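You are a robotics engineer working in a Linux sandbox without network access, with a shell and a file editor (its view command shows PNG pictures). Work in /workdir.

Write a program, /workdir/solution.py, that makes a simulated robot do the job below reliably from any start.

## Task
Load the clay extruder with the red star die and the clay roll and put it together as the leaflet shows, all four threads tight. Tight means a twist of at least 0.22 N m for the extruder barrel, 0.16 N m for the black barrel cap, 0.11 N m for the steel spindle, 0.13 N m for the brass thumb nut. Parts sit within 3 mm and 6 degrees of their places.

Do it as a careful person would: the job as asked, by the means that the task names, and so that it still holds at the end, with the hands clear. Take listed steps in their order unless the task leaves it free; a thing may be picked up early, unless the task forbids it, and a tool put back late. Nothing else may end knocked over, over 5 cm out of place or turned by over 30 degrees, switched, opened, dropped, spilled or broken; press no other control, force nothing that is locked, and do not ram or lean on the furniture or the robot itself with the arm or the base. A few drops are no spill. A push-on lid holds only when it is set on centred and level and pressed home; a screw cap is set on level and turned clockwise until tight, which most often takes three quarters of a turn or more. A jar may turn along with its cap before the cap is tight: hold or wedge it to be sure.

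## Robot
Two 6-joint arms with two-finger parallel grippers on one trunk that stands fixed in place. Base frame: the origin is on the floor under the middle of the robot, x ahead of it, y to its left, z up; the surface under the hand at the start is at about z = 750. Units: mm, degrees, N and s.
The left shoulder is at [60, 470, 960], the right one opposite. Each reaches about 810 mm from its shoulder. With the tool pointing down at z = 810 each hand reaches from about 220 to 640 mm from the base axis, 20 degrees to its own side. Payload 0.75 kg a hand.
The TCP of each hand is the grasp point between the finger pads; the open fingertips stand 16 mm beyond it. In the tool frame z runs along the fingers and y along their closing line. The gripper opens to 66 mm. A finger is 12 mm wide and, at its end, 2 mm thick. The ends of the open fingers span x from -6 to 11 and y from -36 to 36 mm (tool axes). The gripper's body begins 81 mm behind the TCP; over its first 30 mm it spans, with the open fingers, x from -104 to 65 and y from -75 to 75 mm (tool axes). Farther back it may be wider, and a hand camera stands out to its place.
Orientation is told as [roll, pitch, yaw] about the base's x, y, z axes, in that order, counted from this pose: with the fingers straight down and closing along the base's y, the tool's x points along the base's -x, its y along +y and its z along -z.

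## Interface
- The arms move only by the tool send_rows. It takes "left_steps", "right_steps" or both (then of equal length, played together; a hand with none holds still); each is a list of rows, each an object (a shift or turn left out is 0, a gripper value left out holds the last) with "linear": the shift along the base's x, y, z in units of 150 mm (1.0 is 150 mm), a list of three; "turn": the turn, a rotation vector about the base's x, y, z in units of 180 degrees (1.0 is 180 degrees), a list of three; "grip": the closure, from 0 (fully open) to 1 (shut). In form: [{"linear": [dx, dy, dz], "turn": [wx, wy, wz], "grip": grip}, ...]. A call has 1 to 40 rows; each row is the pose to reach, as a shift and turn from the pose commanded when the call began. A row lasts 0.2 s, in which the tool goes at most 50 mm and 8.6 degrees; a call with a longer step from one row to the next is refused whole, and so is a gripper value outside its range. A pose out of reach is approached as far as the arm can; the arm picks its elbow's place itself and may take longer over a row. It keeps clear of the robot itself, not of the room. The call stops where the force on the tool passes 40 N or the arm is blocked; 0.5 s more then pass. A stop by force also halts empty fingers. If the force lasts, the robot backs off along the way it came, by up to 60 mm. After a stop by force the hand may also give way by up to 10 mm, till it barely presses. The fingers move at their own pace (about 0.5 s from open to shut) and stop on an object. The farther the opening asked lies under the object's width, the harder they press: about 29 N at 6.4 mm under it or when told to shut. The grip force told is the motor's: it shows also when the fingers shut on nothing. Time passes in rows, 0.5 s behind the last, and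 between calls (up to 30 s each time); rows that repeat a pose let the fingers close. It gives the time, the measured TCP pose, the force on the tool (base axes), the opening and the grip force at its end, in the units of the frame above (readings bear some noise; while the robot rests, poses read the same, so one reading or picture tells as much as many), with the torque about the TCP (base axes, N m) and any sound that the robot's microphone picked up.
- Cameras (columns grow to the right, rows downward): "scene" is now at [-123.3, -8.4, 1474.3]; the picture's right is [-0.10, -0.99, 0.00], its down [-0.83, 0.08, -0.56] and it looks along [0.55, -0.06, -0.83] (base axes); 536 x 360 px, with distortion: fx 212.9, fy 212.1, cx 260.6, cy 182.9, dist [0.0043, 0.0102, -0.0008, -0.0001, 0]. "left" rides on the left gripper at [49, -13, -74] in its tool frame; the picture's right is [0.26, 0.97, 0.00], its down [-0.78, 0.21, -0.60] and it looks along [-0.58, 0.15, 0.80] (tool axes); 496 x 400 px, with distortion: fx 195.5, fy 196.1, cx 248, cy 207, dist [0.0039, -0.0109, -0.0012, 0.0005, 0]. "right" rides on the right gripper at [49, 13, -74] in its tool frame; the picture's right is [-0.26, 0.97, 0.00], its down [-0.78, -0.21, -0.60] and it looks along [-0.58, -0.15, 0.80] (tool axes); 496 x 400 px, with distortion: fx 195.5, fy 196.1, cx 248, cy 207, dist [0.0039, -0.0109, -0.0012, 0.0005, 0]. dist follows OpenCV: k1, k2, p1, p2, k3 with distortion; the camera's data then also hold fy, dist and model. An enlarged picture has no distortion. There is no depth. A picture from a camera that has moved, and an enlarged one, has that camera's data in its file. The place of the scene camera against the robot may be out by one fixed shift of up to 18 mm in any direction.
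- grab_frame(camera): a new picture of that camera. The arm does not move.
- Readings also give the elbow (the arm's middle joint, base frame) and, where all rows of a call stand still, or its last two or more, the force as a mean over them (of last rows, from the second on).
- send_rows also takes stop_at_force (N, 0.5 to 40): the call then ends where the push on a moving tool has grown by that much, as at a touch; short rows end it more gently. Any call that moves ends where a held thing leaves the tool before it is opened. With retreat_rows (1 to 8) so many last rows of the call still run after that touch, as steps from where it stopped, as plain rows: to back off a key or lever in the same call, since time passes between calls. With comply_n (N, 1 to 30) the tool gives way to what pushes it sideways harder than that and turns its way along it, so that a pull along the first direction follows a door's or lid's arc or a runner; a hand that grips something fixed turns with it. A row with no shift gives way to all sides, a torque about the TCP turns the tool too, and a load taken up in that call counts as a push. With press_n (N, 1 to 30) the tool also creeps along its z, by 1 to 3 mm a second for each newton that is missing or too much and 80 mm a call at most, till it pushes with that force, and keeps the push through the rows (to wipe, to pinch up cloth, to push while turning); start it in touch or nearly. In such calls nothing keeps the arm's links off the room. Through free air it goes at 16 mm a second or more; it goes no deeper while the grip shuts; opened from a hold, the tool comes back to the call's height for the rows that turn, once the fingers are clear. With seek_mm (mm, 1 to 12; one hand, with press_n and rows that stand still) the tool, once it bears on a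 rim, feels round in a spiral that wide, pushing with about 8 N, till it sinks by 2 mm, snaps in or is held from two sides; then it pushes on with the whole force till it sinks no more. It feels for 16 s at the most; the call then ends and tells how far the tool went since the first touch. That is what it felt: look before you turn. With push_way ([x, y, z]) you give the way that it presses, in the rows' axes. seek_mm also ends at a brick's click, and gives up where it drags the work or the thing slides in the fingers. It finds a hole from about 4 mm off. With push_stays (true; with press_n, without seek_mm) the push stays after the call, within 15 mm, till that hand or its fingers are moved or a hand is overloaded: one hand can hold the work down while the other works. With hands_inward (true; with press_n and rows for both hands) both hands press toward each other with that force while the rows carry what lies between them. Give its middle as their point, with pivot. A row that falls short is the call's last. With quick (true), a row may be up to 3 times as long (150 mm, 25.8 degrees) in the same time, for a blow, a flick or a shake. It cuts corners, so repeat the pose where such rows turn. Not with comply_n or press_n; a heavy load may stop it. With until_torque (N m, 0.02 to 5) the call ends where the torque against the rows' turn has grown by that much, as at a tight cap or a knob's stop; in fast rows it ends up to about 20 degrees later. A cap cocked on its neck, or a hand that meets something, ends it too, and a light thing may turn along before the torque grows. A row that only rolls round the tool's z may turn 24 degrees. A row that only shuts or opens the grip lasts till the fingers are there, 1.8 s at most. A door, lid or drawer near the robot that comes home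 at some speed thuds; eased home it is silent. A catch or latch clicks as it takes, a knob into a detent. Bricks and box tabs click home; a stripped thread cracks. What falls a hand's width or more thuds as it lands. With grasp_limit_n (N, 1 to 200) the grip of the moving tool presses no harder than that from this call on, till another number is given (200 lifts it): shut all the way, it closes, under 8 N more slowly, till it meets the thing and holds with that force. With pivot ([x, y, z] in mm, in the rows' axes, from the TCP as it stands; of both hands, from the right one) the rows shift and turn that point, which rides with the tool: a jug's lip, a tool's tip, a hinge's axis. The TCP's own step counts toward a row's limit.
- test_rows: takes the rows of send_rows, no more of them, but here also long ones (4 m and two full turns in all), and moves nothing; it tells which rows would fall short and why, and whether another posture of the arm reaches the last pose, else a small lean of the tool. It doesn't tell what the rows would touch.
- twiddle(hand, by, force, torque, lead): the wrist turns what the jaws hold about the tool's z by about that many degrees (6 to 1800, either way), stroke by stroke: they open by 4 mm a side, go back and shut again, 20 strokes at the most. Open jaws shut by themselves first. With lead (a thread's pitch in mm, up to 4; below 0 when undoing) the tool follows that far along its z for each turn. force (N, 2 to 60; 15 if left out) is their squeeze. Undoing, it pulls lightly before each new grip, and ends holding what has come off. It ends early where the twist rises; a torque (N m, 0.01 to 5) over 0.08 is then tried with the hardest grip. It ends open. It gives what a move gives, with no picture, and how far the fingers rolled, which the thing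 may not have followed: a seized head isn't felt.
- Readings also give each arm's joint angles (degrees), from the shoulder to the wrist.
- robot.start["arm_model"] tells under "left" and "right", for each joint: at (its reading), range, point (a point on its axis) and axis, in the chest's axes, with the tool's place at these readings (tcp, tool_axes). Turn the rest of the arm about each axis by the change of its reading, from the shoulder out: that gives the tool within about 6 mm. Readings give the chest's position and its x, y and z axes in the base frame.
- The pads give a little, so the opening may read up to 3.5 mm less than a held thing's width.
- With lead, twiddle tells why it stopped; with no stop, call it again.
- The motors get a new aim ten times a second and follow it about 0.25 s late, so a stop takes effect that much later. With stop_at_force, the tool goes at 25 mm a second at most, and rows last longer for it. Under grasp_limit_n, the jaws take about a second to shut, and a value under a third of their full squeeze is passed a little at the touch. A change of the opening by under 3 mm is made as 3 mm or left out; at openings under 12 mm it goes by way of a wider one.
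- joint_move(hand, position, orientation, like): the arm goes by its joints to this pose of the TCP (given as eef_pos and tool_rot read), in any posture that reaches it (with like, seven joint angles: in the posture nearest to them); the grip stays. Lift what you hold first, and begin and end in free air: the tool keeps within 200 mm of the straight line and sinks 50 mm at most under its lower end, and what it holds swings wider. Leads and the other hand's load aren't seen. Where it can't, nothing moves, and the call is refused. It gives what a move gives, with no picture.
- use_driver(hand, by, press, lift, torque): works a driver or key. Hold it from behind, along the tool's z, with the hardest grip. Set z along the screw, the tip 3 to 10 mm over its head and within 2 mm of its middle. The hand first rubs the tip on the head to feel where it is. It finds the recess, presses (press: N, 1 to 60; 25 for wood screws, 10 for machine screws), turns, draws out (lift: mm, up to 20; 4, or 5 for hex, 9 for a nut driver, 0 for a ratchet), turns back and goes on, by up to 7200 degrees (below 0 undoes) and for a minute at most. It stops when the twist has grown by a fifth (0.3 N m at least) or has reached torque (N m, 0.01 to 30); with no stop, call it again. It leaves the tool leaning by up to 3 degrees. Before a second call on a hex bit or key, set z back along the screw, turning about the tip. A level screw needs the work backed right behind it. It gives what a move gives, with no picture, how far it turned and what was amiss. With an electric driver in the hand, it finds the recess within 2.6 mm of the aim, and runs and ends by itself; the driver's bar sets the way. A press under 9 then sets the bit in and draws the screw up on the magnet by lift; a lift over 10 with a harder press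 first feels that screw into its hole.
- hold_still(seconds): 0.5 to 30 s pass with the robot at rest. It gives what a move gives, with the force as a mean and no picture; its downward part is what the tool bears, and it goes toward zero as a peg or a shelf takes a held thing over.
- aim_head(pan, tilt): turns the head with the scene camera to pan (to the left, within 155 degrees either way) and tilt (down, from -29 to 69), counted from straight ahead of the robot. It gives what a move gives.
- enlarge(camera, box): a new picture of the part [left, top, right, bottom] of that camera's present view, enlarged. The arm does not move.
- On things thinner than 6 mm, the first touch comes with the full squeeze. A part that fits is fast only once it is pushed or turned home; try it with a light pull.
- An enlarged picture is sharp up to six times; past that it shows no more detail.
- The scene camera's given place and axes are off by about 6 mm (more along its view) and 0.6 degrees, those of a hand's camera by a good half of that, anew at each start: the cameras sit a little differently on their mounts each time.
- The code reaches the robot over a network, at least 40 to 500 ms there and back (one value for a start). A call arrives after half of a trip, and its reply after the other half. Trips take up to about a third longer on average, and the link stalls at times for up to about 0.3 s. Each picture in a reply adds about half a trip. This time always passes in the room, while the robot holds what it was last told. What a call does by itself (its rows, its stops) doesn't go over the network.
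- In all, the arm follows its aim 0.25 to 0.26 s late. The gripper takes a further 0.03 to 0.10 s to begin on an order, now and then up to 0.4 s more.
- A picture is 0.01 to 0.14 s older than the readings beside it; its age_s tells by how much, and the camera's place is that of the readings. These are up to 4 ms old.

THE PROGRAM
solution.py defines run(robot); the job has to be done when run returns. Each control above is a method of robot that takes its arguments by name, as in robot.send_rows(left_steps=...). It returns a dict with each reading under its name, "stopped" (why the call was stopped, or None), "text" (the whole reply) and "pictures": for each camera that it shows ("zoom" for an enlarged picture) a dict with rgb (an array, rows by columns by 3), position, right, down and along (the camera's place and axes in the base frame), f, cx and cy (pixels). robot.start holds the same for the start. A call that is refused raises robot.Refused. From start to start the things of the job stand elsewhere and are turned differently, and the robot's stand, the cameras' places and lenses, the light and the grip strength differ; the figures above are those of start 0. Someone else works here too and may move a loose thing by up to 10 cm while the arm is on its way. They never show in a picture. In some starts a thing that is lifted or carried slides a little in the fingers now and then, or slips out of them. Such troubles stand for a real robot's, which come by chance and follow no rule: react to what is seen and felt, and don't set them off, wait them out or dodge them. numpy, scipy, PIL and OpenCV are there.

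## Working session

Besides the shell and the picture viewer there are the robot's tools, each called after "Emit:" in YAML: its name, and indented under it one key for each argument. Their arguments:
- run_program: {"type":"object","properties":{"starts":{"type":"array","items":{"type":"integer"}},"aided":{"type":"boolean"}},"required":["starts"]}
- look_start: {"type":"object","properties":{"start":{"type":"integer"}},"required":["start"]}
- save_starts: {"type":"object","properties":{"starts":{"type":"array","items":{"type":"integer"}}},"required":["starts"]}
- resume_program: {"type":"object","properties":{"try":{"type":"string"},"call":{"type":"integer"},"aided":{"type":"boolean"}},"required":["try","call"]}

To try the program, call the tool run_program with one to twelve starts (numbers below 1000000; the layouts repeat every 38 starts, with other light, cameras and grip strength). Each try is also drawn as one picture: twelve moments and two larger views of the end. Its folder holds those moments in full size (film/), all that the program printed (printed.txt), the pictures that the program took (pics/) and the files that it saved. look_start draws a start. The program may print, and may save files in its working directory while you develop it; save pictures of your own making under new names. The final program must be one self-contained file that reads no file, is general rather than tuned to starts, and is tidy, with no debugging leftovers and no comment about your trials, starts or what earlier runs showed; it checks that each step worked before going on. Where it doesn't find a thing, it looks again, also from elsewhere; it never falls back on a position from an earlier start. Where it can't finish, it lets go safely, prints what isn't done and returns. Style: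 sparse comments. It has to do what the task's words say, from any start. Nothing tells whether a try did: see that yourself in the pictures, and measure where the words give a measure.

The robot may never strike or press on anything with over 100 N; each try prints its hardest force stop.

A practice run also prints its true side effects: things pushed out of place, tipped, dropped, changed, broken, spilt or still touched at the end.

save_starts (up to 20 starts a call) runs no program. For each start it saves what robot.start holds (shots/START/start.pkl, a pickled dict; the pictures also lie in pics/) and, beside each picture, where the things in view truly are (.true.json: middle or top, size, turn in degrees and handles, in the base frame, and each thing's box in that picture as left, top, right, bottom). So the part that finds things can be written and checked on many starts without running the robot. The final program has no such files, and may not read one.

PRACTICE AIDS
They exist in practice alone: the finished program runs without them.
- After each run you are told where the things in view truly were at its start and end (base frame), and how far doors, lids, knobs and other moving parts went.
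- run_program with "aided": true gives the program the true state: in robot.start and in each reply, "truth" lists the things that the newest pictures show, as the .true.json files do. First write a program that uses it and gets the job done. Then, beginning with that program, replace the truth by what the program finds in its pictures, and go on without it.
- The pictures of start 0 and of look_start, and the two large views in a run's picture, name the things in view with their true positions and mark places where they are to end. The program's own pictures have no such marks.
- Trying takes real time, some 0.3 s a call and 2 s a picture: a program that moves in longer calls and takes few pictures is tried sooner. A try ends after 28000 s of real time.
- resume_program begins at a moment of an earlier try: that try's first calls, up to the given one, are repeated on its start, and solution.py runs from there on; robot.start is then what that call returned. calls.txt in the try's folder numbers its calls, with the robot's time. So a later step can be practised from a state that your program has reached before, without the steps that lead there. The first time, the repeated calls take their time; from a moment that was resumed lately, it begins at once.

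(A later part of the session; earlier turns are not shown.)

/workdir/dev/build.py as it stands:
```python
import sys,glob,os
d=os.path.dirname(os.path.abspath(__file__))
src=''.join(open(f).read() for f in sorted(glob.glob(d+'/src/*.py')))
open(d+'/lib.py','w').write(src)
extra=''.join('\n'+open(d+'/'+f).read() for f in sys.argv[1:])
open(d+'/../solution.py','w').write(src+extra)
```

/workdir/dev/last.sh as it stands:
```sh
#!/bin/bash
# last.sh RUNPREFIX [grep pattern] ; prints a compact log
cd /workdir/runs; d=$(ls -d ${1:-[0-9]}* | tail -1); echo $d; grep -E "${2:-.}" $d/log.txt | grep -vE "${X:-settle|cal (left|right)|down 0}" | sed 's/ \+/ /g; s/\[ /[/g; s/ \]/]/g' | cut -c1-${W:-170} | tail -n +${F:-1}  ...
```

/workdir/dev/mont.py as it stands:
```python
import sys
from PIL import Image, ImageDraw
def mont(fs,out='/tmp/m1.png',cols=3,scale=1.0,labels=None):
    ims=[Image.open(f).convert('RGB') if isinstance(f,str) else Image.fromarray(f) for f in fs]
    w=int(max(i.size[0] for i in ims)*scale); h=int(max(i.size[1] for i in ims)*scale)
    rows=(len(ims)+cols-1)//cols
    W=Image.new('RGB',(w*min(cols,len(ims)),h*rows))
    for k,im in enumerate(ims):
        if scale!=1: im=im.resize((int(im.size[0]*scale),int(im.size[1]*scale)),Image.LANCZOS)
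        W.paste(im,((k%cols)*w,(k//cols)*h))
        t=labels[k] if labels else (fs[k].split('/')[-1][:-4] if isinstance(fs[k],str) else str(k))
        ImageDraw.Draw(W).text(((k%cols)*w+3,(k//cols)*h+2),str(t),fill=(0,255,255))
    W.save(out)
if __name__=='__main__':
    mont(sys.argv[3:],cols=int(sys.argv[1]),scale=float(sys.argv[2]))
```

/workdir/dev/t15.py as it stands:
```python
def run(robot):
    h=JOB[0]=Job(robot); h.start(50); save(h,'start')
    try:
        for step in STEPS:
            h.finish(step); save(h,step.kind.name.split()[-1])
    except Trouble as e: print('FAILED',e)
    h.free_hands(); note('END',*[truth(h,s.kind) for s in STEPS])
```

```bash
cd /workdir/dev; python3 build.py hooks.py dev.py t15.py; python3 -c "import ast;ast.parse(open('/workdir/solution.py').read())"; python3 -m pyflakes ../solution.py 2>/dev/null | head; nproc; free -g; cat dv.py
```

```text
2
               total        used        free      shared  buff/cache   available
Mem:               3           0           3           0           0           3
Swap:              0           0           0
import os
os.makedirs('/tmp/dv',exist_ok=True); _cwd=os.getcwd(); os.chdir('/tmp/dv')
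exec(''.join(open(f).read() for f in sorted(__import__('glob').glob('/workdir/dev/src/*.py')))); exec(open('/workdir/dev/hooks.py').read()); os.chdir(_cwd)
import sys; sys.path.insert(0,"/workdir/dev")
from mont import mont
```

Emit:
run_program:
  starts: [6,2,8,1,11,0]
  aided: true

```text
start 6: the program ran to its end; ended at 693 s after 683 calls; force stops 0; side effects: none; picture: runs/033_start6/film.png
truly, at the start (base frame, mm): extruder stand middle [500.0, 30.0, 797.0], turned -90.0 degrees; red star die middle [555.0, 256.0, 769.0], turned 133.0 degrees; red clay roll middle [527.0, 339.0, 788.0], turned 54.0 degrees; brass piston middle [425.0, 150.0, 772.0], turned 0.0 degrees; orange handle bar middle [365.0, -136.0, 766.0], turned 69.0 degrees; white catch slide middle [323.0, 93.0, 768.0], turned 59.0 degrees; extruder barrel middle [506.0, 156.0, 783.0], turned 6.0 degrees; black barrel cap middle [564.0, -93.0, 780.0], turned -175.0 degrees; steel spindle middle [298.0, -268.0, 775.0], turned -19.0 degrees; brass thumb nut middle [598.0, -231.0, 766.0], turned -148.0 degrees; blue round die middle [345.0, 190.0, 769.0], turned -90.0 degrees; extruder ware board middle [440.0, 30.0, 763.0], turned -90.0 degrees; yellow square die middle [345.0, 340.0, 769.0], turned -90.0 degrees; extruder leaflet middle [711.0, 33.0, 883.0], turned -91.0 degrees
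truly, at the end (base frame, mm): extruder stand middle [500.0, 30.0, 797.0], turned -90.0 degrees; red star die middle [500.0, 31.0, 835.0], turned 113.0 degrees; red clay roll middle [501.0, 30.0, 872.0], turned 125.0 degrees; brass piston middle [500.0, 31.0, 912.0], turned 145.0 degrees; orange handle bar middle [365.0, -136.0, 766.0], turned 69.0 degrees; white catch slide middle [323.0, 93.0, 768.0], turned 59.0 degrees; extruder barrel middle [500.0, 30.0, 868.0], turned 105.0 degrees; black barrel cap middle [564.0, -93.0, 780.0], turned -175.0 degrees; steel spindle middle [298.0, -265.0, 775.0], turned 68.0 degrees; brass thumb nut middle [598.0, -231.0, 766.0], turned -148.0 degrees; yellow square die middle [345.0, 340.0, 769.0], turned -90.0 degrees; blue round die middle [345.0, 190.0, 769.0], turned -90.0 degrees
FAILED the fingers missed the piston

start 2: the program ran to its end; ended at 1637 s after 1150 calls; force stops 0; side effects: none; picture: runs/033_start2/film.png
truly, at the start (base frame, mm): extruder stand middle [500.0, -70.0, 797.0], turned -90.0 degrees; red star die middle [494.0, 162.0, 769.0], turned 94.0 degrees; red clay roll middle [562.0, 145.0, 788.0], turned 17.0 degrees; brass piston middle [417.0, 236.0, 772.0], turned 147.0 degrees; orange handle bar middle [411.0, -317.0, 766.0], turned -142.0 degrees; white catch slide middle [345.0, -70.0, 768.0], turned 0.0 degrees; extruder barrel middle [484.0, 59.0, 783.0], turned -123.0 degrees; black barrel cap middle [508.0, -387.0, 780.0], turned 11.0 degrees; steel spindle middle [289.0, -181.0, 775.0], turned 139.0 degrees; brass thumb nut middle [270.0, -10.0, 762.0], turned 107.0 degrees; blue round die middle [345.0, 90.0, 769.0], turned -90.0 degrees; extruder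 ware board middle [440.0, -70.0, 763.0], turned -90.0 degrees; yellow square die middle [345.0, 240.0, 769.0], turned -90.0 degrees; extruder leaflet middle [736.0, -43.0, 883.0], turned -92.0 degrees
truly, at the end (base frame, mm): extruder stand middle [499.0, -70.0, 797.0], turned -90.0 degrees; red star die middle [499.0, -70.0, 835.0], turned 159.0 degrees; red clay roll middle [500.0, -70.0, 872.0], turned -62.0 degrees; brass piston middle [499.0, -70.0, 912.0], turned 4.0 degrees; orange handle bar middle [499.0, -70.0, 979.0], turned 28.0 degrees; white catch slide middle [344.0, -260.0, 768.0], turned 90.0 degrees; extruder barrel middle [499.0, -70.0, 868.0], turned 52.0 degrees; black barrel cap middle [499.0, -70.0, 923.0], turned 33.0 degrees; steel spindle middle [499.0, -70.0, 960.0], turned -150.0 degrees; brass thumb nut middle [499.0, -70.0, 991.0], turned -36.0 degrees; yellow square die middle [345.0, 240.0, 769.0], turned -90.0 degrees
FAILED the catch slide cannot be put in place as it is held

start 8: the program ran to its end; ended at 1664 s after 1193 calls; force stops 0; side effects: none; picture: runs/033_start8/film.png
truly, at the start (base frame, mm): extruder stand middle [550.0, 80.0, 797.0], turned -90.0 degrees; red star die middle [482.0, 272.0, 769.0], turned 27.0 degrees; red clay roll middle [473.0, 375.0, 788.0], turned -66.0 degrees; brass piston middle [553.0, 249.0, 772.0], turned -123.0 degrees; orange handle bar middle [475.0, -254.0, 766.0], turned -146.0 degrees; white catch slide middle [456.0, -133.0, 768.0], turned -78.0 degrees; extruder barrel middle [552.0, 417.0, 783.0], turned 71.0 degrees; black barrel cap middle [317.0, -186.0, 777.0], turned 119.0 degrees; steel spindle middle [556.0, -48.0, 775.0],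 turned 46.0 degrees; brass thumb nut middle [320.0, -94.0, 762.0], turned -53.0 degrees; yellow square die middle [395.0, 390.0, 769.0], turned -90.0 degrees; blue round die middle [395.0, 240.0, 769.0], turned -90.0 degrees; extruder ware board middle [490.0, 80.0, 763.0], turned -90.0 degrees; extruder leaflet middle [764.0, 135.0, 883.0], turned -89.0 degrees
truly, at the end (base frame, mm): extruder stand middle [550.0, 76.0, 797.0], turned -94.0 degrees; red star die middle [551.0, 75.0, 835.0], turned 17.0 degrees; red clay roll middle [550.0, 75.0, 872.0], turned 43.0 degrees; brass piston middle [550.0, 75.0, 912.0], turned -73.0 degrees; orange handle bar middle [551.0, 76.0, 979.0], turned 8.0 degrees; white catch slide middle [457.0, -134.0, 768.0], turned -78.0 degrees; extruder barrel middle [550.0, 76.0, 868.0], turned 96.0 degrees; black barrel cap middle [550.0, 76.0, 923.0], turned 169.0 degrees; steel spindle middle [550.0, 76.0, 960.0], turned -176.0 degrees; brass thumb nut middle [319.0, -94.0, 761.0], turned -55.0 degrees; yellow square die middle [397.0, 389.0, 769.0], turned -90.0 degrees; blue round die middle [397.0, 239.0, 769.0], turned -90.0 degrees
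FAILED the handle bar is nowhere to be seen

start 1: the program crashed; ended at 557 s after 415 calls; force stops 7, the hardest at 48 N; side effects: ex nut on the floor; ex barrel is still touched; picture: runs/033_start1/film.png
truly, at the start (base frame, mm): extruder stand middle [550.0, -20.0, 797.0], turned -90.0 degrees; red star die middle [319.0, 232.0, 760.0], turned 125.0 degrees; red clay roll middle [408.0, 84.0, 788.0], turned -77.0 degrees; brass piston middle [580.0, 257.0, 772.0], turned 107.0 degrees; orange handle bar middle [521.0, -329.0, 766.0], turned -85.0 degrees; white catch slide middle [576.0, 136.0, 768.0], turned 50.0 degrees; extruder barrel middle [470.0, 309.0, 783.0], turned -14.0 degrees; black barrel cap middle [499.0, -164.0, 780.0], turned 7.0 degrees; steel spindle middle [604.0, -314.0, 775.0], turned 105.0 degrees; brass thumb nut middle [336.0, -131.0, 766.0], turned 54.0 degrees; blue round die middle [395.0, 140.0, 769.0], turned -90.0 degrees; yellow square die middle [395.0, 290.0, 769.0], turned -90.0 degrees; extruder ware board middle [490.0, -20.0, 763.0], turned -90.0 degrees; extruder leaflet middle [774.0, -4.0, 883.0], turned -92.0 degrees
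truly, at the end (base frame, mm): extruder stand middle [381.0, -86.0, 797.0], turned -128.0 degrees; red clay roll middle [380.0, -86.0, 872.0], turned -92.0 degrees; brass piston middle [381.0, -86.0, 912.0], turned 23.0 degrees; orange handle bar middle [521.0, -329.0, 766.0], turned -85.0 degrees; white catch slide middle [576.0, 136.0, 768.0], turned 50.0 degrees; extruder barrel middle [381.0, -86.0, 869.0], turned 127.0 degrees; black barrel cap middle [487.0, -217.0, 780.0], turned 47.0 degrees; steel spindle middle [608.0, -304.0, 775.0], turned 75.0 degrees; brass thumb nut middle [278.0, -262.0, 6.0], turned 111.0 degrees; extruder ware board middle [490.0, -20.0, 763.0], turned -90.0 degrees; blue round die middle [395.0, 140.0, 769.0], turned -90.0 degrees; yellow square die middle [395.0, 290.0, 769.0], turned -90.0 degrees; extruder leaflet middle [774.0, -4.0, 883.0], turned -92.0 degrees
FAILED the right arm: stopped in row 11 (right hand): the force on the tool passed its limit at 48 N (the readings are from after the stop); the commanded pose is now the measured one
Traceback (most recent call last):
  File "solution.py", line 2059, in run
    h.free_hands(); note('END',*[truth(h,s.kind) for s in STEPS])
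    ~~~~~~~~~~~~^^
  File "solution.py", line 1574, in free_hands
    self.put_down(min([(cost + s.cost, s) for cost, s in ways if s], key=first, default=(0, self.taken))[1])
    ~~~~~~~~~~~~~^^^^^^^^^^^^^^^^^^^^^^^^^^^^^^^^^^^^^^^^^^^^^^^^^^^^^^^^^^^^^^^^^^^^^^^^^^^^^^^^^^^^^^^^^^^
  File "solution.py", line 1550, in put_down
    self.go(arm, arm.posture_near(nudged(stance.tools[-1], (0, 0, 35)), stance.joints[-1]))
    ~~~~~~~^^^^^^^^^^^^^^^^^^^^^^^^^^^^^^^^^^^^^^^^^^^^^^^^^^^^^^^^^^^^^^^^^^^^^^^^^^^^^^^^
  File "solution.py", line 1452, in go
    arm.swing(stop)
    ~~~~~~~~~^^^^^^
  File "solution.py", line 445, in swing
    return self.check(reply)
           ~~~~~~~~~~^^^^^^^
  File "solution.py", line 376, in check
    raise Trouble(f"the {self.name} arm: {reply['stopped']}")
<run_path>.Trouble: the right arm: stopped (right hand): the force on the tool passed its limit at 42 N (the readings are from after the stop); the commanded pose is now the measured one

start 11: the program ran to its end; ended at 1592 s after 980 calls; force stops 0; side effects: none; picture: runs/033_start11/film.png
truly, at the start (base frame, mm): extruder stand middle [442.0, -337.0, 797.0], turned -169.0 degrees; red star die middle [458.0, 114.0, 769.0], turned 125.0 degrees; red clay roll middle [274.0, -90.0, 788.0], turned 94.0 degrees; brass piston middle [405.0, 185.0, 772.0], turned -35.0 degrees; orange handle bar middle [312.0, -177.0, 766.0], turned -77.0 degrees; white catch slide middle [344.0, 45.0, 768.0], turned -152.0 degrees; extruder barrel middle [545.0, 257.0, 783.0], turned 90.0 degrees; black barrel cap middle [485.0, -217.0, 780.0], turned -106.0 degrees; steel spindle middle [375.0, -151.0, 775.0], turned 139.0 degrees; brass thumb nut middle [376.0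, -222.0, 766.0], turned -6.0 degrees; blue round die middle [331.0, 138.0, 769.0], turned -89.0 degrees; extruder ware board middle [428.0, -21.0, 763.0], turned -89.0 degrees; yellow square die middle [330.0, 288.0, 769.0], turned -89.0 degrees; extruder leaflet middle [727.0, 17.0, 883.0], turned -95.0 degrees
truly, at the end (base frame, mm): extruder stand middle [442.0, -335.0, 797.0], turned -169.0 degrees; red star die middle [442.0, -335.0, 835.0], turned -147.0 degrees; red clay roll middle [443.0, -335.0, 872.0], turned 56.0 degrees; brass piston middle [442.0, -336.0, 912.0], turned -90.0 degrees; orange handle bar middle [442.0, -335.0, 979.0], turned -148.0 degrees; white catch slide middle [332.0, -138.0, 768.0], turned -121.0 degrees; extruder barrel middle [442.0, -335.0, 868.0], turned -146.0 degrees; black barrel cap middle [442.0, -335.0, 923.0], turned -122.0 degrees; steel spindle middle [442.0, -335.0, 960.0], turned -145.0 degrees; brass thumb nut middle [442.0, -335.0, 991.0], turned -37.0 degrees; yellow square die middle [330.0, 288.0, 769.0], turned -89.0 degrees; blue round die middle [332.0, 138.0, 769.0], turned -89.0 degrees
FAILED no free way for the right arm

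start 0: the program ran to its end; ended at 1644 s after 1178 calls; force stops 0; side effects: none; picture: runs/033_start0/film.png
truly, at the start (base frame, mm): extruder stand middle [500.0, 30.0, 797.0], turned -90.0 degrees; red star die middle [268.0, 109.0, 760.0], turned 124.0 degrees; red clay roll middle [421.0, 201.0, 788.0], turned 33.0 degrees; brass piston middle [267.0, 322.0, 767.0], turned -178.0 degrees; orange handle bar middle [378.0, -221.0, 766.0], turned 76.0 degrees; white catch slide middle [351.0, -46.0, 768.0], turned -105.0 degrees; extruder barrel middle [486.0, 363.0, 783.0], turned -162.0 degrees; black barrel cap middle [472.0, -307.0, 780.0], turned -117.0 degrees; steel spindle middle [299.0, -248.0, 775.0], turned 30.0 degrees; brass thumb nut middle [478.0, -207.0, 766.0], turned -12.0 degrees; extruder ware board middle [440.0, 30.0, 763.0], turned -90.0 degrees; blue round die middle [345.0, 190.0, 769.0], turned -90.0 degrees; yellow square die middle [345.0, 340.0, 769.0], turned -90.0 degrees; extruder leaflet middle [718.0, -8.0, 883.0], turned -89.0 degrees
truly, at the end (base frame, mm): extruder stand middle [500.0, 31.0, 797.0], turned -90.0 degrees; red clay roll middle [500.0, 30.0, 872.0], turned 151.0 degrees; orange handle bar middle [500.0, 31.0, 979.0], turned 1.0 degrees; white catch slide middle [340.0, -233.0, 768.0], turned -180.0 degrees; extruder barrel middle [500.0, 31.0, 868.0], turned 143.0 degrees; black barrel cap middle [500.0, 31.0, 923.0], turned 157.0 degrees; brass thumb nut middle [500.0, 31.0, 991.0], turned 109.0 degrees; yellow square die middle [345.0, 340.0, 769.0], turned -90.0 degrees; blue round die middle [345.0, 190.0, 769.0], turned -90.0 degrees
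FAILED the catch slide cannot be put in place as it is held
```

```bash
cd /workdir/dev; X="settle|cal (left|right)|down 0|stroke |look" ./last.sh 033_start6 | head -70
```

```text
033_start6
survey sta0.93 die1.00 die0.98 rol0.97 die0.96 nut0.94 sli0.91 bar0.86 pis0.86 cap0.82 bar0.81 spi0.76
86|126 SAVED start
survey sta0.91 die1.00 rol0.97 die0.96 die0.96 sli0.90 cap0.86 nut0.86 pis0.85 bar0.85 spi0.78 bar0.78
94|126 plan red star die 3.62 2.41 left -15 [-2.22 0. 24.79] None
103|140 shut 35.6 31.8
107|144 placing 0.94 [45.96 50.88 50.84 0.75 62.67 -3.09]
117|154 over [-0.33 -0.25 9.53] [0.03 -0.23 -0.03]
120|161 down 1 [0.04 -0.3 1.63] [-0.3 -0.16 -2.8] [13.3 -14.7 1.2]
124|163 rest [-0.02 0.06 1.82] 0.31 T(0,-1) z67-85 yaw111 tilt0
130|169 inspect 0.98 [0.04 -0.33 0.91] 0.42 T(0,-1) z66-84 yaw111 tilt0
130|169 SAVED die
survey sta0.82 rol0.97 die0.96 die0.96 sli0.90 bar0.86 nut0.86 cap0.85 pis0.85 bar0.81 spi0.56
139|172 plan barrel 4.31 3.2 left -90 [-6. 0. 52.5] None
149|189 shut 35.3 32.0
153|193 placing 1.43 [47.73 44.37 103.1 5.68 -57.68 -2.67]
164|206 over [-0.79 -0.12 19.76] [0.06 -0.24 -0.31]
170|210 rest [-0.18 0.67 0.91] 0.11 T(0,0) z68-161 yaw113 tilt0
177|218 inspect 0.87 [-3.2 5.13 -0.79] 2.5 T(0,0) z68-160 yaw45 tilt0
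177|218 strokes left -28 3.79 120 [54.57 56.39 44.16 -27.61 70.78 76.07] [37.86 55.94 45.04 27.6 69.99 -75.45]
185|228 height 68.91 67.64 T(0,0) z68-160 yaw45 tilt0
214|326 height 63.45 62.2 T(0,0) z62-155 yaw105 tilt0
214|326 SAVED barrel
survey sta0.71 die0.98 rol0.97 die0.96 sli0.96 nut0.88 bar0.86 cap0.86 pis0.83 spi0.62
223|328 plan clay roll 4.59 2.75 left -28 [-3.66 0. 59.87] None
234|347 shut 27.4 4.3
238|351 placing 0.9 [45.65 37.09 63.5 1.86 51.79 -3.85]
250|364 over [-0.15 0.53 41.69] [0.02 0.11 -0.03]
260|373 rest [0.63 -0.52 1.41] 0.51 T(1,-1) z116-172 yaw125 tilt0
265|380 clay 1.0
266|380 inspect 1.0 [0. -0. 0.] 0.0 T(1,0) z84-140 yaw124 tilt0
266|380 SAVED roll
survey sta0.72 die1.00 die0.96 sli0.92 nut0.90 cap0.85 bar0.83 pis0.83 spi0.75
274|380 plan piston 7.28 3.53 left 28 [6.2 0. 30.15] None
284|395 shut 13.0 32.3
288|400 placing 1.91 [50.3 38.21 61.56 -14.92 55.99 -145.99]
302|414 over [0.07 -1.17 16.56] [-0.53 -0.64 -0.1]
309|420 rest [-0.48 0.36 -0.82] 0.58 T(0,0) z140-164 yaw145 tilt0
315|426 inspect 0.8 [1.57 0.81 11.34] 1.39 T(0,0) z140-164 yaw145 tilt0
315|426 TROUBLE the piston is not seated
survey sta0.70 die0.98 die0.96 sli0.91 bar0.88 nut0.87 cap0.85 spi0.80
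328|434 plan piston 5.87 3.53 left -90 [-9. 0. 9.5] None
335|448 shut 35.6 31.3
335|448 TROUBLE the fingers missed the piston
survey sta0.70 die0.96 die0.96 sli0.92 nut0.88 bar0.85 cap0.84 spi0.81
348|457 plan piston 6.11 3.67 right -90 [-9. 0. 9.5] None
352|467 TROUBLE the piston needs another grip
survey sta0.70 die0.98 die0.96 sli0.90 nut0.88 bar0.86 cap0.85 spi0.77
365|476 plan piston 6.51 4.13 left -105 [-9.32 0. 8.5] None
377|490 TROUBLE the piston is not where it was
survey sta0.71 die0.96 die0.96 sli0.92 nut0.87 cap0.87 bar0.85 spi0.82 pis0.47[387]
426|517 TROUBLE neither hand can take the piston
survey sta0.70 die0.96 die0.96 sli0.91 nut0.88 cap0.86 bar0.86 spi0.77 pis0.48[575]
494|556 plan piston 5.54 4.22 right -90 [-9. 0. 9.5] None
506|576 shut 0.0 23.5
506|576 TROUBLE the fingers missed the piston
survey sta0.72 die0.98 die0.96 nut0.92 sli0.89 bar0.86 cap0.83 spi0.80 pis0.52[573]
574|609 plan piston 5.91 4.22 right -105 [-9.32 0. 8.5] None
588|631 shut 0.0 23.8
588|631 TROUBLE the fingers missed the piston
survey sta0.71 die0.98 die0.96 sli0.93 nut0.90 bar0.85 cap0.83 spi0.81 pis0.51[576]
656|663 plan piston 6.54 4.54 right -75 [-8.07 0. 13.16] None
669|684 shut 0.0 24.8
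669|684 TROUBLE the fingers missed the piston
683|692 END T(0,1) z66-84 yaw113 tilt0 T(0,0) z62-155 yaw105 tilt0 T(1,0) z84-140 yaw125 tilt0 T(0,1) z140-164 yaw145 tilt0 T(64,-123) z0-40 yaw-175 tilt0 T(-202,-295) z-
```

```bash
cd /workdir/dev; X="settle|cal (left|right)|down 0|stroke " W=200 ./last.sh 033_start1/ 2>/dev/null | head -5; cd ../runs; grep -vE "settle|cal (left|right)|down 0|stroke " 033_start1/log.txt | sed 's/ \+/ /g' | cut -c1-180 | tail -60
```

```text
033_start1/v038_piston.jpg
222|336 height 61.99 62.2 T(0,0) z62-155 yaw120 tilt0
222|336 SAVED barrel
survey sta0.71 die0.98 nut0.96 rol0.96 die0.94 sli0.88 bar0.82 cap0.80 pis0.78 spi0.78
231|339 plan clay roll 5.77 3.25 right -40 [-5.2 0. 59.65] None
235|347 look v19 clay roll 0.5 [-0.1 0.1 -0. ] [3.5 1.1 0.3]
241|355 shut 27.4 4.7
245|359 look v20 clay roll 0.99 [ 1.1 0.2 -0. ] [-2.7 -0.1 2.5]
245|359 placing 1.1 [41.93 39.88 63.38 2.16 37.23 -4.9 ]
250|364 look v21 barrel 0.83 [0.1 0. 0. ] [-0.6 -1.1 0.5]
255|368 look v22 clay roll 0.99 [-0.1 0. -0.1] [-0.1 -0.2 -0.2]
258|372 over [ 0.55 -0.28 43.14] [0.19 0.01 0.09]
266|385 down 1 [1.13 0.88 2.6 ] [ 0.33 -0.45 -3.12] [-8.4 -9. 2.4]
267|389 down 2 [1.28 0.47 2.58] [ 0.27 -0.42 -3.64] [-10.3 -10.4 2. ]
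268|394 down 3 [1.8 0.69 2.43] [-0.02 -0.49 -4.38] [-10.5 -10.9 1.3]
271|396 look v23 clay roll 0.93 [-0.9 1.1 -0.1] [-1.6 -0.9 -0. ]
272|396 rest [-0.99 -0.23 2.66] 1.22 T(0,0) z116-173 yaw-57 tilt1
277|403 clay 0.99
278|403 inspect 1.0 [-0. 0. 0.] 0.0 T(0,-1) z84-140 yaw-56 tilt0
278|403 SAVED roll
survey sta0.68 die0.98 nut0.96 die0.93 sli0.87 pis0.83 cap0.81 bar0.80 spi0.77
286|403 plan piston 9.5 3.63 left -40 [-5.84 0. 30.91] None
290|411 look v25 piston 0.94 [-0. -0. -0.] [ 0.9 -1. 0.5]
300|422 shut 12.8 21.1
304|426 look v26 piston 0.87 [-5.1 0.3 -0. ] [ 1. -2.3 1.7]
304|426 TROUBLE the piston cannot be put in place as it is held
311|438 look v27 piston 0.87 [4.7 1.8 0. ] [-1. 1.6 -0.9]
survey sta0.71 die0.98 nut0.98 die0.93 sli0.86 bar0.82 pis0.81 cap0.78 spi0.75
325|448 plan piston 8.16 3.63 right 28 [ 6.2 0. 30.15] None
329|457 look v29 piston 0.9 [-0. 0. 0.] [ 0.3 -0. -0.3]
336|464 shut 13.0 20.8
340|468 look v30 piston 0.96 [1.2 0.1 0. ] [0.8 1.2 0.1]
340|468 placing 3.64 [ 44.5 49.86 39.92 -7.29 64.63 -162.92]
344|472 look v31 barrel 0.62 [ 0. -0.1 -0. ] [-0. -0.5 0.2]
353|480 look v32 piston 0.8 [-2.3 1.8 0.1] [-0.1 -0.1 0.4]
357|484 over [-0.54 -0.04 11.78] [-0.33 0.11 0.21]
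362|489 look v33 piston 0.56 [ 0.3 0.2 -0. ] [-0.5 -0.4 0. ]
363|489 rest [ 1.61 -0.62 -0.78] 0.76 T(-1,0) z140-165 yaw18 tilt2
368|495 look v34 piston 0.81 [-0.2 1.7 -0. ] [-0.5 -1.8 3.8]
369|495 inspect 0.81 [ 1.86 -0.84 3.78] 1.74 T(-1,0) z140-164 yaw18 tilt0
369|495 TROUBLE the piston is not seated
survey sta0.71 die0.98 nut0.98 die0.93 sli0.89 bar0.80 cap0.79 spi0.74
382|504 plan piston 6.08 3.63 right -90 [-9. 0. 9.5] None
386|513 look v36 piston 0.84 [ 0.4 0.1 -0. ] [ 9.5 11.5 0.9]
389|515 look v37 piston 0.86 [ 0.3 0. -0. ] [-0.1 -0.5 0.3]
395|522 shut 32.4 21.1
 # 396 send_rows stopped: stopped in row 7 (right hand): the force on the tool passed its limit at 40 N (the readings are from after the stop); the commanded pose is now the measur
396|524 TROUBLE the right arm: stopped in row 7 (right hand): the force on the tool passed its limit at 40 N (the readings are from after the stop); the commanded pose is now the m
 # 398 send_rows stopped: stopped in row 7 (right hand): the force on the tool passed its limit at 40 N (the readings are from after the stop); the commanded pose is now the measur
398|527 TROUBLE the right arm: stopped in row 7 (right hand): the force on the tool passed its limit at 40 N (the readings are from after the stop); the commanded pose is now the m
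 # 400 send_rows stopped: stopped in row 7 (right hand): the force on the tool passed its limit at 40 N (the readings are from after the stop); the commanded pose is now the measur
400|530 TROUBLE the right arm: stopped in row 7 (right hand): the force on the tool passed its limit at 40 N (the readings are from after the stop); the commanded pose is now the m
 # 402 send_rows stopped: stopped in row 7 (right hand): the force on the tool passed its limit at 40 N (the readings are from after the stop); the commanded pose is now the measur
402|534 TROUBLE the right arm: stopped in row 7 (right hand): the force on the tool passed its limit at 40 N (the readings are from after the stop); the commanded pose is now the m
 # 404 send_rows stopped: stopped in row 7 (right hand): the force on the tool passed its limit at 40 N (the readings are from after the stop); the commanded pose is now the measur
404|537 TROUBLE the right arm: stopped in row 7 (right hand): the force on the tool passed its limit at 40 N (the readings are from after the stop); the commanded pose is now the m
 # 410 hold_still ['heard: thud']
411|548 look v38 piston 0.35 [-7.9 5.5 -0.6] [-4.2 -1.9 -2.8]
 # 412 send_rows stopped: stopped in row 11 (right hand): the force on the tool passed its limit at 48 N (the readings are from after the stop); the commanded pose is now the measu
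412|550 TROUBLE the right arm: stopped in row 11 (right hand): the force on the tool passed its limit at 48 N (the readings are from after the stop); the commanded pose is now the 
 # 415 joint_move stopped: stopped (right hand): the force on the tool passed its limit at 42 N (the readings are from after the stop); the commanded pose is now the measured one
```

```bash
cd /workdir/runs; grep -vE "settle|cal (left|right)|down 0|stroke |survey|look" 033_start2/log.txt | sed 's/ \+/ /g; s/\[ /[/g; s/ \]/]/g' | cut -c1-150 | tail -n +3 | tail -130
```

```text
104|151 shut 35.5 20.6
108|155 placing 1.26 [50.04 53.03 53.68 3.78 34.38 -6.19]
120|168 over [-0.44 0.32 12.09] [-0.01 0.02 0.05]
127|173 rest [-0.17 -0.22 1.67] 0.27 T(1,0) z66-85 yaw159 tilt0
133|179 inspect 0.98 [-0.12 -0.26 0.8] 0.26 T(0,0) z66-84 yaw160 tilt0
133|179 SAVED die
142|182 plan barrel 5.77 2.98 left -90 [-6. 0. 52.5] None
152|202 shut 35.5 21.5
156|207 placing 1.9 [55.8 54.39 79.46 24.3 -46.95 -17.75]
174|224 over [-0.28 0.67 17.55] [-0.12 0.2 -0.14]
179|234 down 1 [0.83 -2.42 2.02] [-0.41 -0.7 -3.46] [8.5 -13.3 -7.1]
183|236 rest [1.23 -0.29 1.12] 2.04 T(2,-3) z67-165 yaw111 tilt5
190|244 inspect 0.9 [-4.12 -0. -1.01] 0.62 T(0,0) z68-161 yaw65 tilt0
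190|244 strokes right -15 3.47 120 [37.68 52.96 47.67 13.95 72.77 -65.96] [46.94 54.01 45.61 -14.25 74.71 69.78]
197|253 height 69.37 67.76 T(0,0) z68-161 yaw65 tilt0
231|365 height 63.43 62.2 T(0,0) z62-155 yaw60 tilt0
231|365 SAVED barrel
240|368 plan clay roll 6.51 2.51 left -40 [-5.2 0. 59.65] None
252|389 shut 26.9 4.6
256|393 placing 1.77 [51.3 48.61 46.11 -2.59 45.92 3.9]
268|406 over [-0.08 0.35 43.44] [0.13 0.16 0.07]
278|415 rest [-0.58 -0.52 -1.38] 0.55 T(2,-1) z112-168 yaw-62 tilt0
283|422 clay 0.99
284|422 inspect 1.0 [0. 0. -0.] 0.0 T(1,0) z84-140 yaw-62 tilt0
284|422 SAVED roll
292|422 plan piston 6.66 3.35 right 28 [6.2 0. 30.15] None
301|440 shut 0.0 16.5
301|440 TROUBLE the fingers missed the piston
314|448 plan piston 7.4 3.35 right -28 [-4.13 0. 31.25] None
327|471 shut 0.0 16.5
327|471 TROUBLE the fingers missed the piston
340|479 plan piston 9.21 3.35 left -40 [-5.84 0. 30.91] None
352|499 shut 13.0 21.3
356|503 placing 5.97 [50.19 55.07 31.28 2.07 60.58 -4.78]
367|515 over [0.01 0.3 16.58] [0.18 -0.02 0.07]
374|521 rest [-0.44 0.37 1.09] 0.12 T(0,0) z142-167 yaw3 tilt1
380|527 inspect 1.0 [-1.08 0.26 0.24] 0.15 T(1,0) z140-164 yaw4 tilt0
380|527 SAVED piston
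389|529 plan barrel cap 4.99 3.63 right -15 [-1.19 0. 30.43] None
399|546 shut 46.8 20.8
403|550 placing 1.51 [42.05 40.37 53.23 0.96 70.45 -3.14]
413|560 over [-0.58 0.07 9.36] [-0.11 0.07 -0.]
419|564 rest [0.1 -0.49 0.21] 0.77 T(0,0) z149-189 yaw40 tilt0
425|571 inspect 0.9 [-0.43 -0.08 -0.28] 1.17 T(0,0) z148-188 yaw-35 tilt0
425|571 strokes right -28 3.84 120 [33.97 43.99 51.48 26.53 74.04 -71.08] [51.21 46.3 47.19 -27. 78.13 74.92]
431|577 height 149.26 148.58 T(0,0) z148-188 yaw-35 tilt0
456|674 height 142.97 143.0 T(0,0) z143-183 yaw33 tilt0
456|674 SAVED cap
465|676 plan spindle 4.71 3.43 right -90 [-8. 0. 45.5] None
475|691 shut 28.8 20.3
479|695 placing 1.55 [42.59 26.1 111.42 0.67 -45.79 -0.33]
489|706 over [-0.44 0.05 13.92] [-0.44 0.36 -0.04]
496|712 rest [-0.86 0.67 0.97] 1.8 T(0,0) z171-242 yaw-150 tilt0
503|720 inspect 0.75 [-0.26 -1.03 -0.15] 0.25 T(0,0) z170-242 yaw135 tilt0
503|720 strokes right -40 4.11 120 [29.9 42.84 48.68 39.24 79.18 -79.4] [54.49 39.63 54.47 -38.85 73.79 76.79]
511|730 height 171.51 170.29 T(0,0) z170-242 yaw135 tilt0
545|859 height 163.94 164.6 T(0,0) z165-236 yaw-151 tilt0
547|860 SAVED spindle
556|862 plan handle bar 5.28 2.84 right 28 [6.2 0. 18.65] None
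566|877 shut 21.1 21.2
570|882 placing 1.58 [45.69 29.94 63.83 -10.38 60.37 -161.9]
580|893 over [-0.51 -0.54 26.71] [-0.06 0.42 0.02]
588|900 rest [-0.04 0.5 -0.72] 4.4 T(0,0) z210-229 yaw30 tilt4
594|906 inspect 0.91 [0.26 -0.63 -1.32] 0.74 T(0,0) z213-225 yaw30 tilt0
594|906 SAVED bar
603|910 plan thumb nut 5.38 3.89 right -28 [-4.13 0. 20.25] None
608|920 TROUBLE the thumb nut needs another grip
621|928 plan thumb nut 6.02 4.55 right -40 [-5.84 0. 19.91] None
631|944 shut 25.7 20.6
635|949 placing 1.6 [42.67 22.06 77.46 -1.29 41.44 1.29]
647|962 over [-0.1 -0.66 9.37] [-0.21 0.08 -0.17]
653|966 rest [0.34 0.61 0.54] 0.26 T(0,0) z231-244 yaw-33 tilt0
660|974 inspect 0.97 [-0.47 1.03 0.41] 0.69 T(0,0) z230-243 yaw-101 tilt0
660|974 strokes right -40 4.4 90 [32.08 31.18 64.22 35.37 62.85 -63.59] [53.52 33.23 60.71 -36.42 66.99 67.17]
666|980 height 230.69 230.66 T(0,0) z230-243 yaw-101 tilt0
751|1166 TROUBLE the thumb nut does not get tight
756|1174 strokes right -28 4.73 70 [36.54 33.56 55.62 18.33 69.22 -41.99] [48.96 34.91 53.29 -19.95 71.79 46.64]
761|1178 height 226.79 225.5 T(0,0) z226-239 yaw173 tilt0
824|1286 TROUBLE the thumb nut does not get tight
829|1294 strokes right -40 5.4 90 [32.07 31.17 64.24 35.37 62.85 -63.61] [53.5 33.2 60.75 -36.43 66.96 67.17]
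834|1298 height 226.12 225.5 T(0,0) z225-238 yaw33 tilt0
854|1324 height 227.06 225.5 T(0,0) z225-238 yaw-36 tilt0
854|1324 SAVED nut
863|1327 plan catch slide 19.61 16.85 right -40 [-51.84 0. 22.91] None
873|1342 shut 53.3 20.8
877|1347 placing 11.29 [67.6 35.33 100.3 -59.02 43.11 111.61]
886|1355 TROUBLE no free way for the right arm
910|1380 plan catch slide 12.11 10.05 right -40 [-51.84 0. 22.91] None
924|1399 shut 53.3 21.0
928|1404 TROUBLE the catch slide cannot be put in place as it is held
947|1419 plan catch slide 15.37 13.32 right -40 [-51.84 0. 22.91] None
957|1434 shut 53.0 21.2
961|1439 TROUBLE the catch slide cannot be put in place as it is held
980|1455 plan catch slide 16.68 14.63 right -40 [-51.84 0. 22.91] None
991|1470 shut 53.3 20.5
995|1474 TROUBLE the catch slide cannot be put in place as it is held
1014|1490 plan catch slide 17.84 15.79 right -40 [-51.84 0. 22.91] None
1024|1506 shut 53.3 20.7
1028|1510 TROUBLE the catch slide cannot be put in place as it is held
1047|1526 plan catch slide 17.8 15.75 right -40 [-51.84 0. 22.91] None
1057|1542 shut 53.3 20.9
1061|1546 TROUBLE the catch slide cannot be put in place as it is held
1080|1562 plan catch slide 18.98 16.93 right -40 [-51.84 0. 22.91] None
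1093|1580 shut 53.3 20.6
1097|1584 TROUBLE the catch slide cannot be put in place as it is held
1116|1600 plan catch slide 20.2 18.15 right -40 [-51.84 0. 22.91] None
1126|1615 shut 53.0 20.6
1130|1619 TROUBLE the catch slide cannot be put in place as it is held
1150|1635 END T(0,0) z66-84 yaw159 tilt0 T(0,0) z62-155 yaw52 tilt0 T(1,0) z84-140 yaw-62 tilt0 T(0,0) z140-164 yaw4 tilt0 T(0,0) z143-183 yaw33 tilt0
```

```bash
cd /workdir/runs; ls 033_start6 | grep -i piston; python3 ../dev/mont.py 3 0.8 033_start6/v02[6-9]_*.jpg 033_start1/v03[2-4]_*.jpg | tail -1
```

```text
v024_piston.jpg
v025_piston.jpg
v027_piston.jpg
v028_piston.jpg
v029_piston.jpg
v031_piston.jpg
v033_piston.jpg
v035_piston.jpg
v043_piston.jpg
v044_piston.jpg
v049_piston.jpg
v050_piston.jpg
v055_piston.jpg
v056_piston.jpg
```

```bash
cd /workdir/runs; python3 ../dev/mont.py 3 0.9 033_start6/v02[789]_*.jpg 033_start1/v03[2-4]_*.jpg | tail -1
```

```text
(no output)
```

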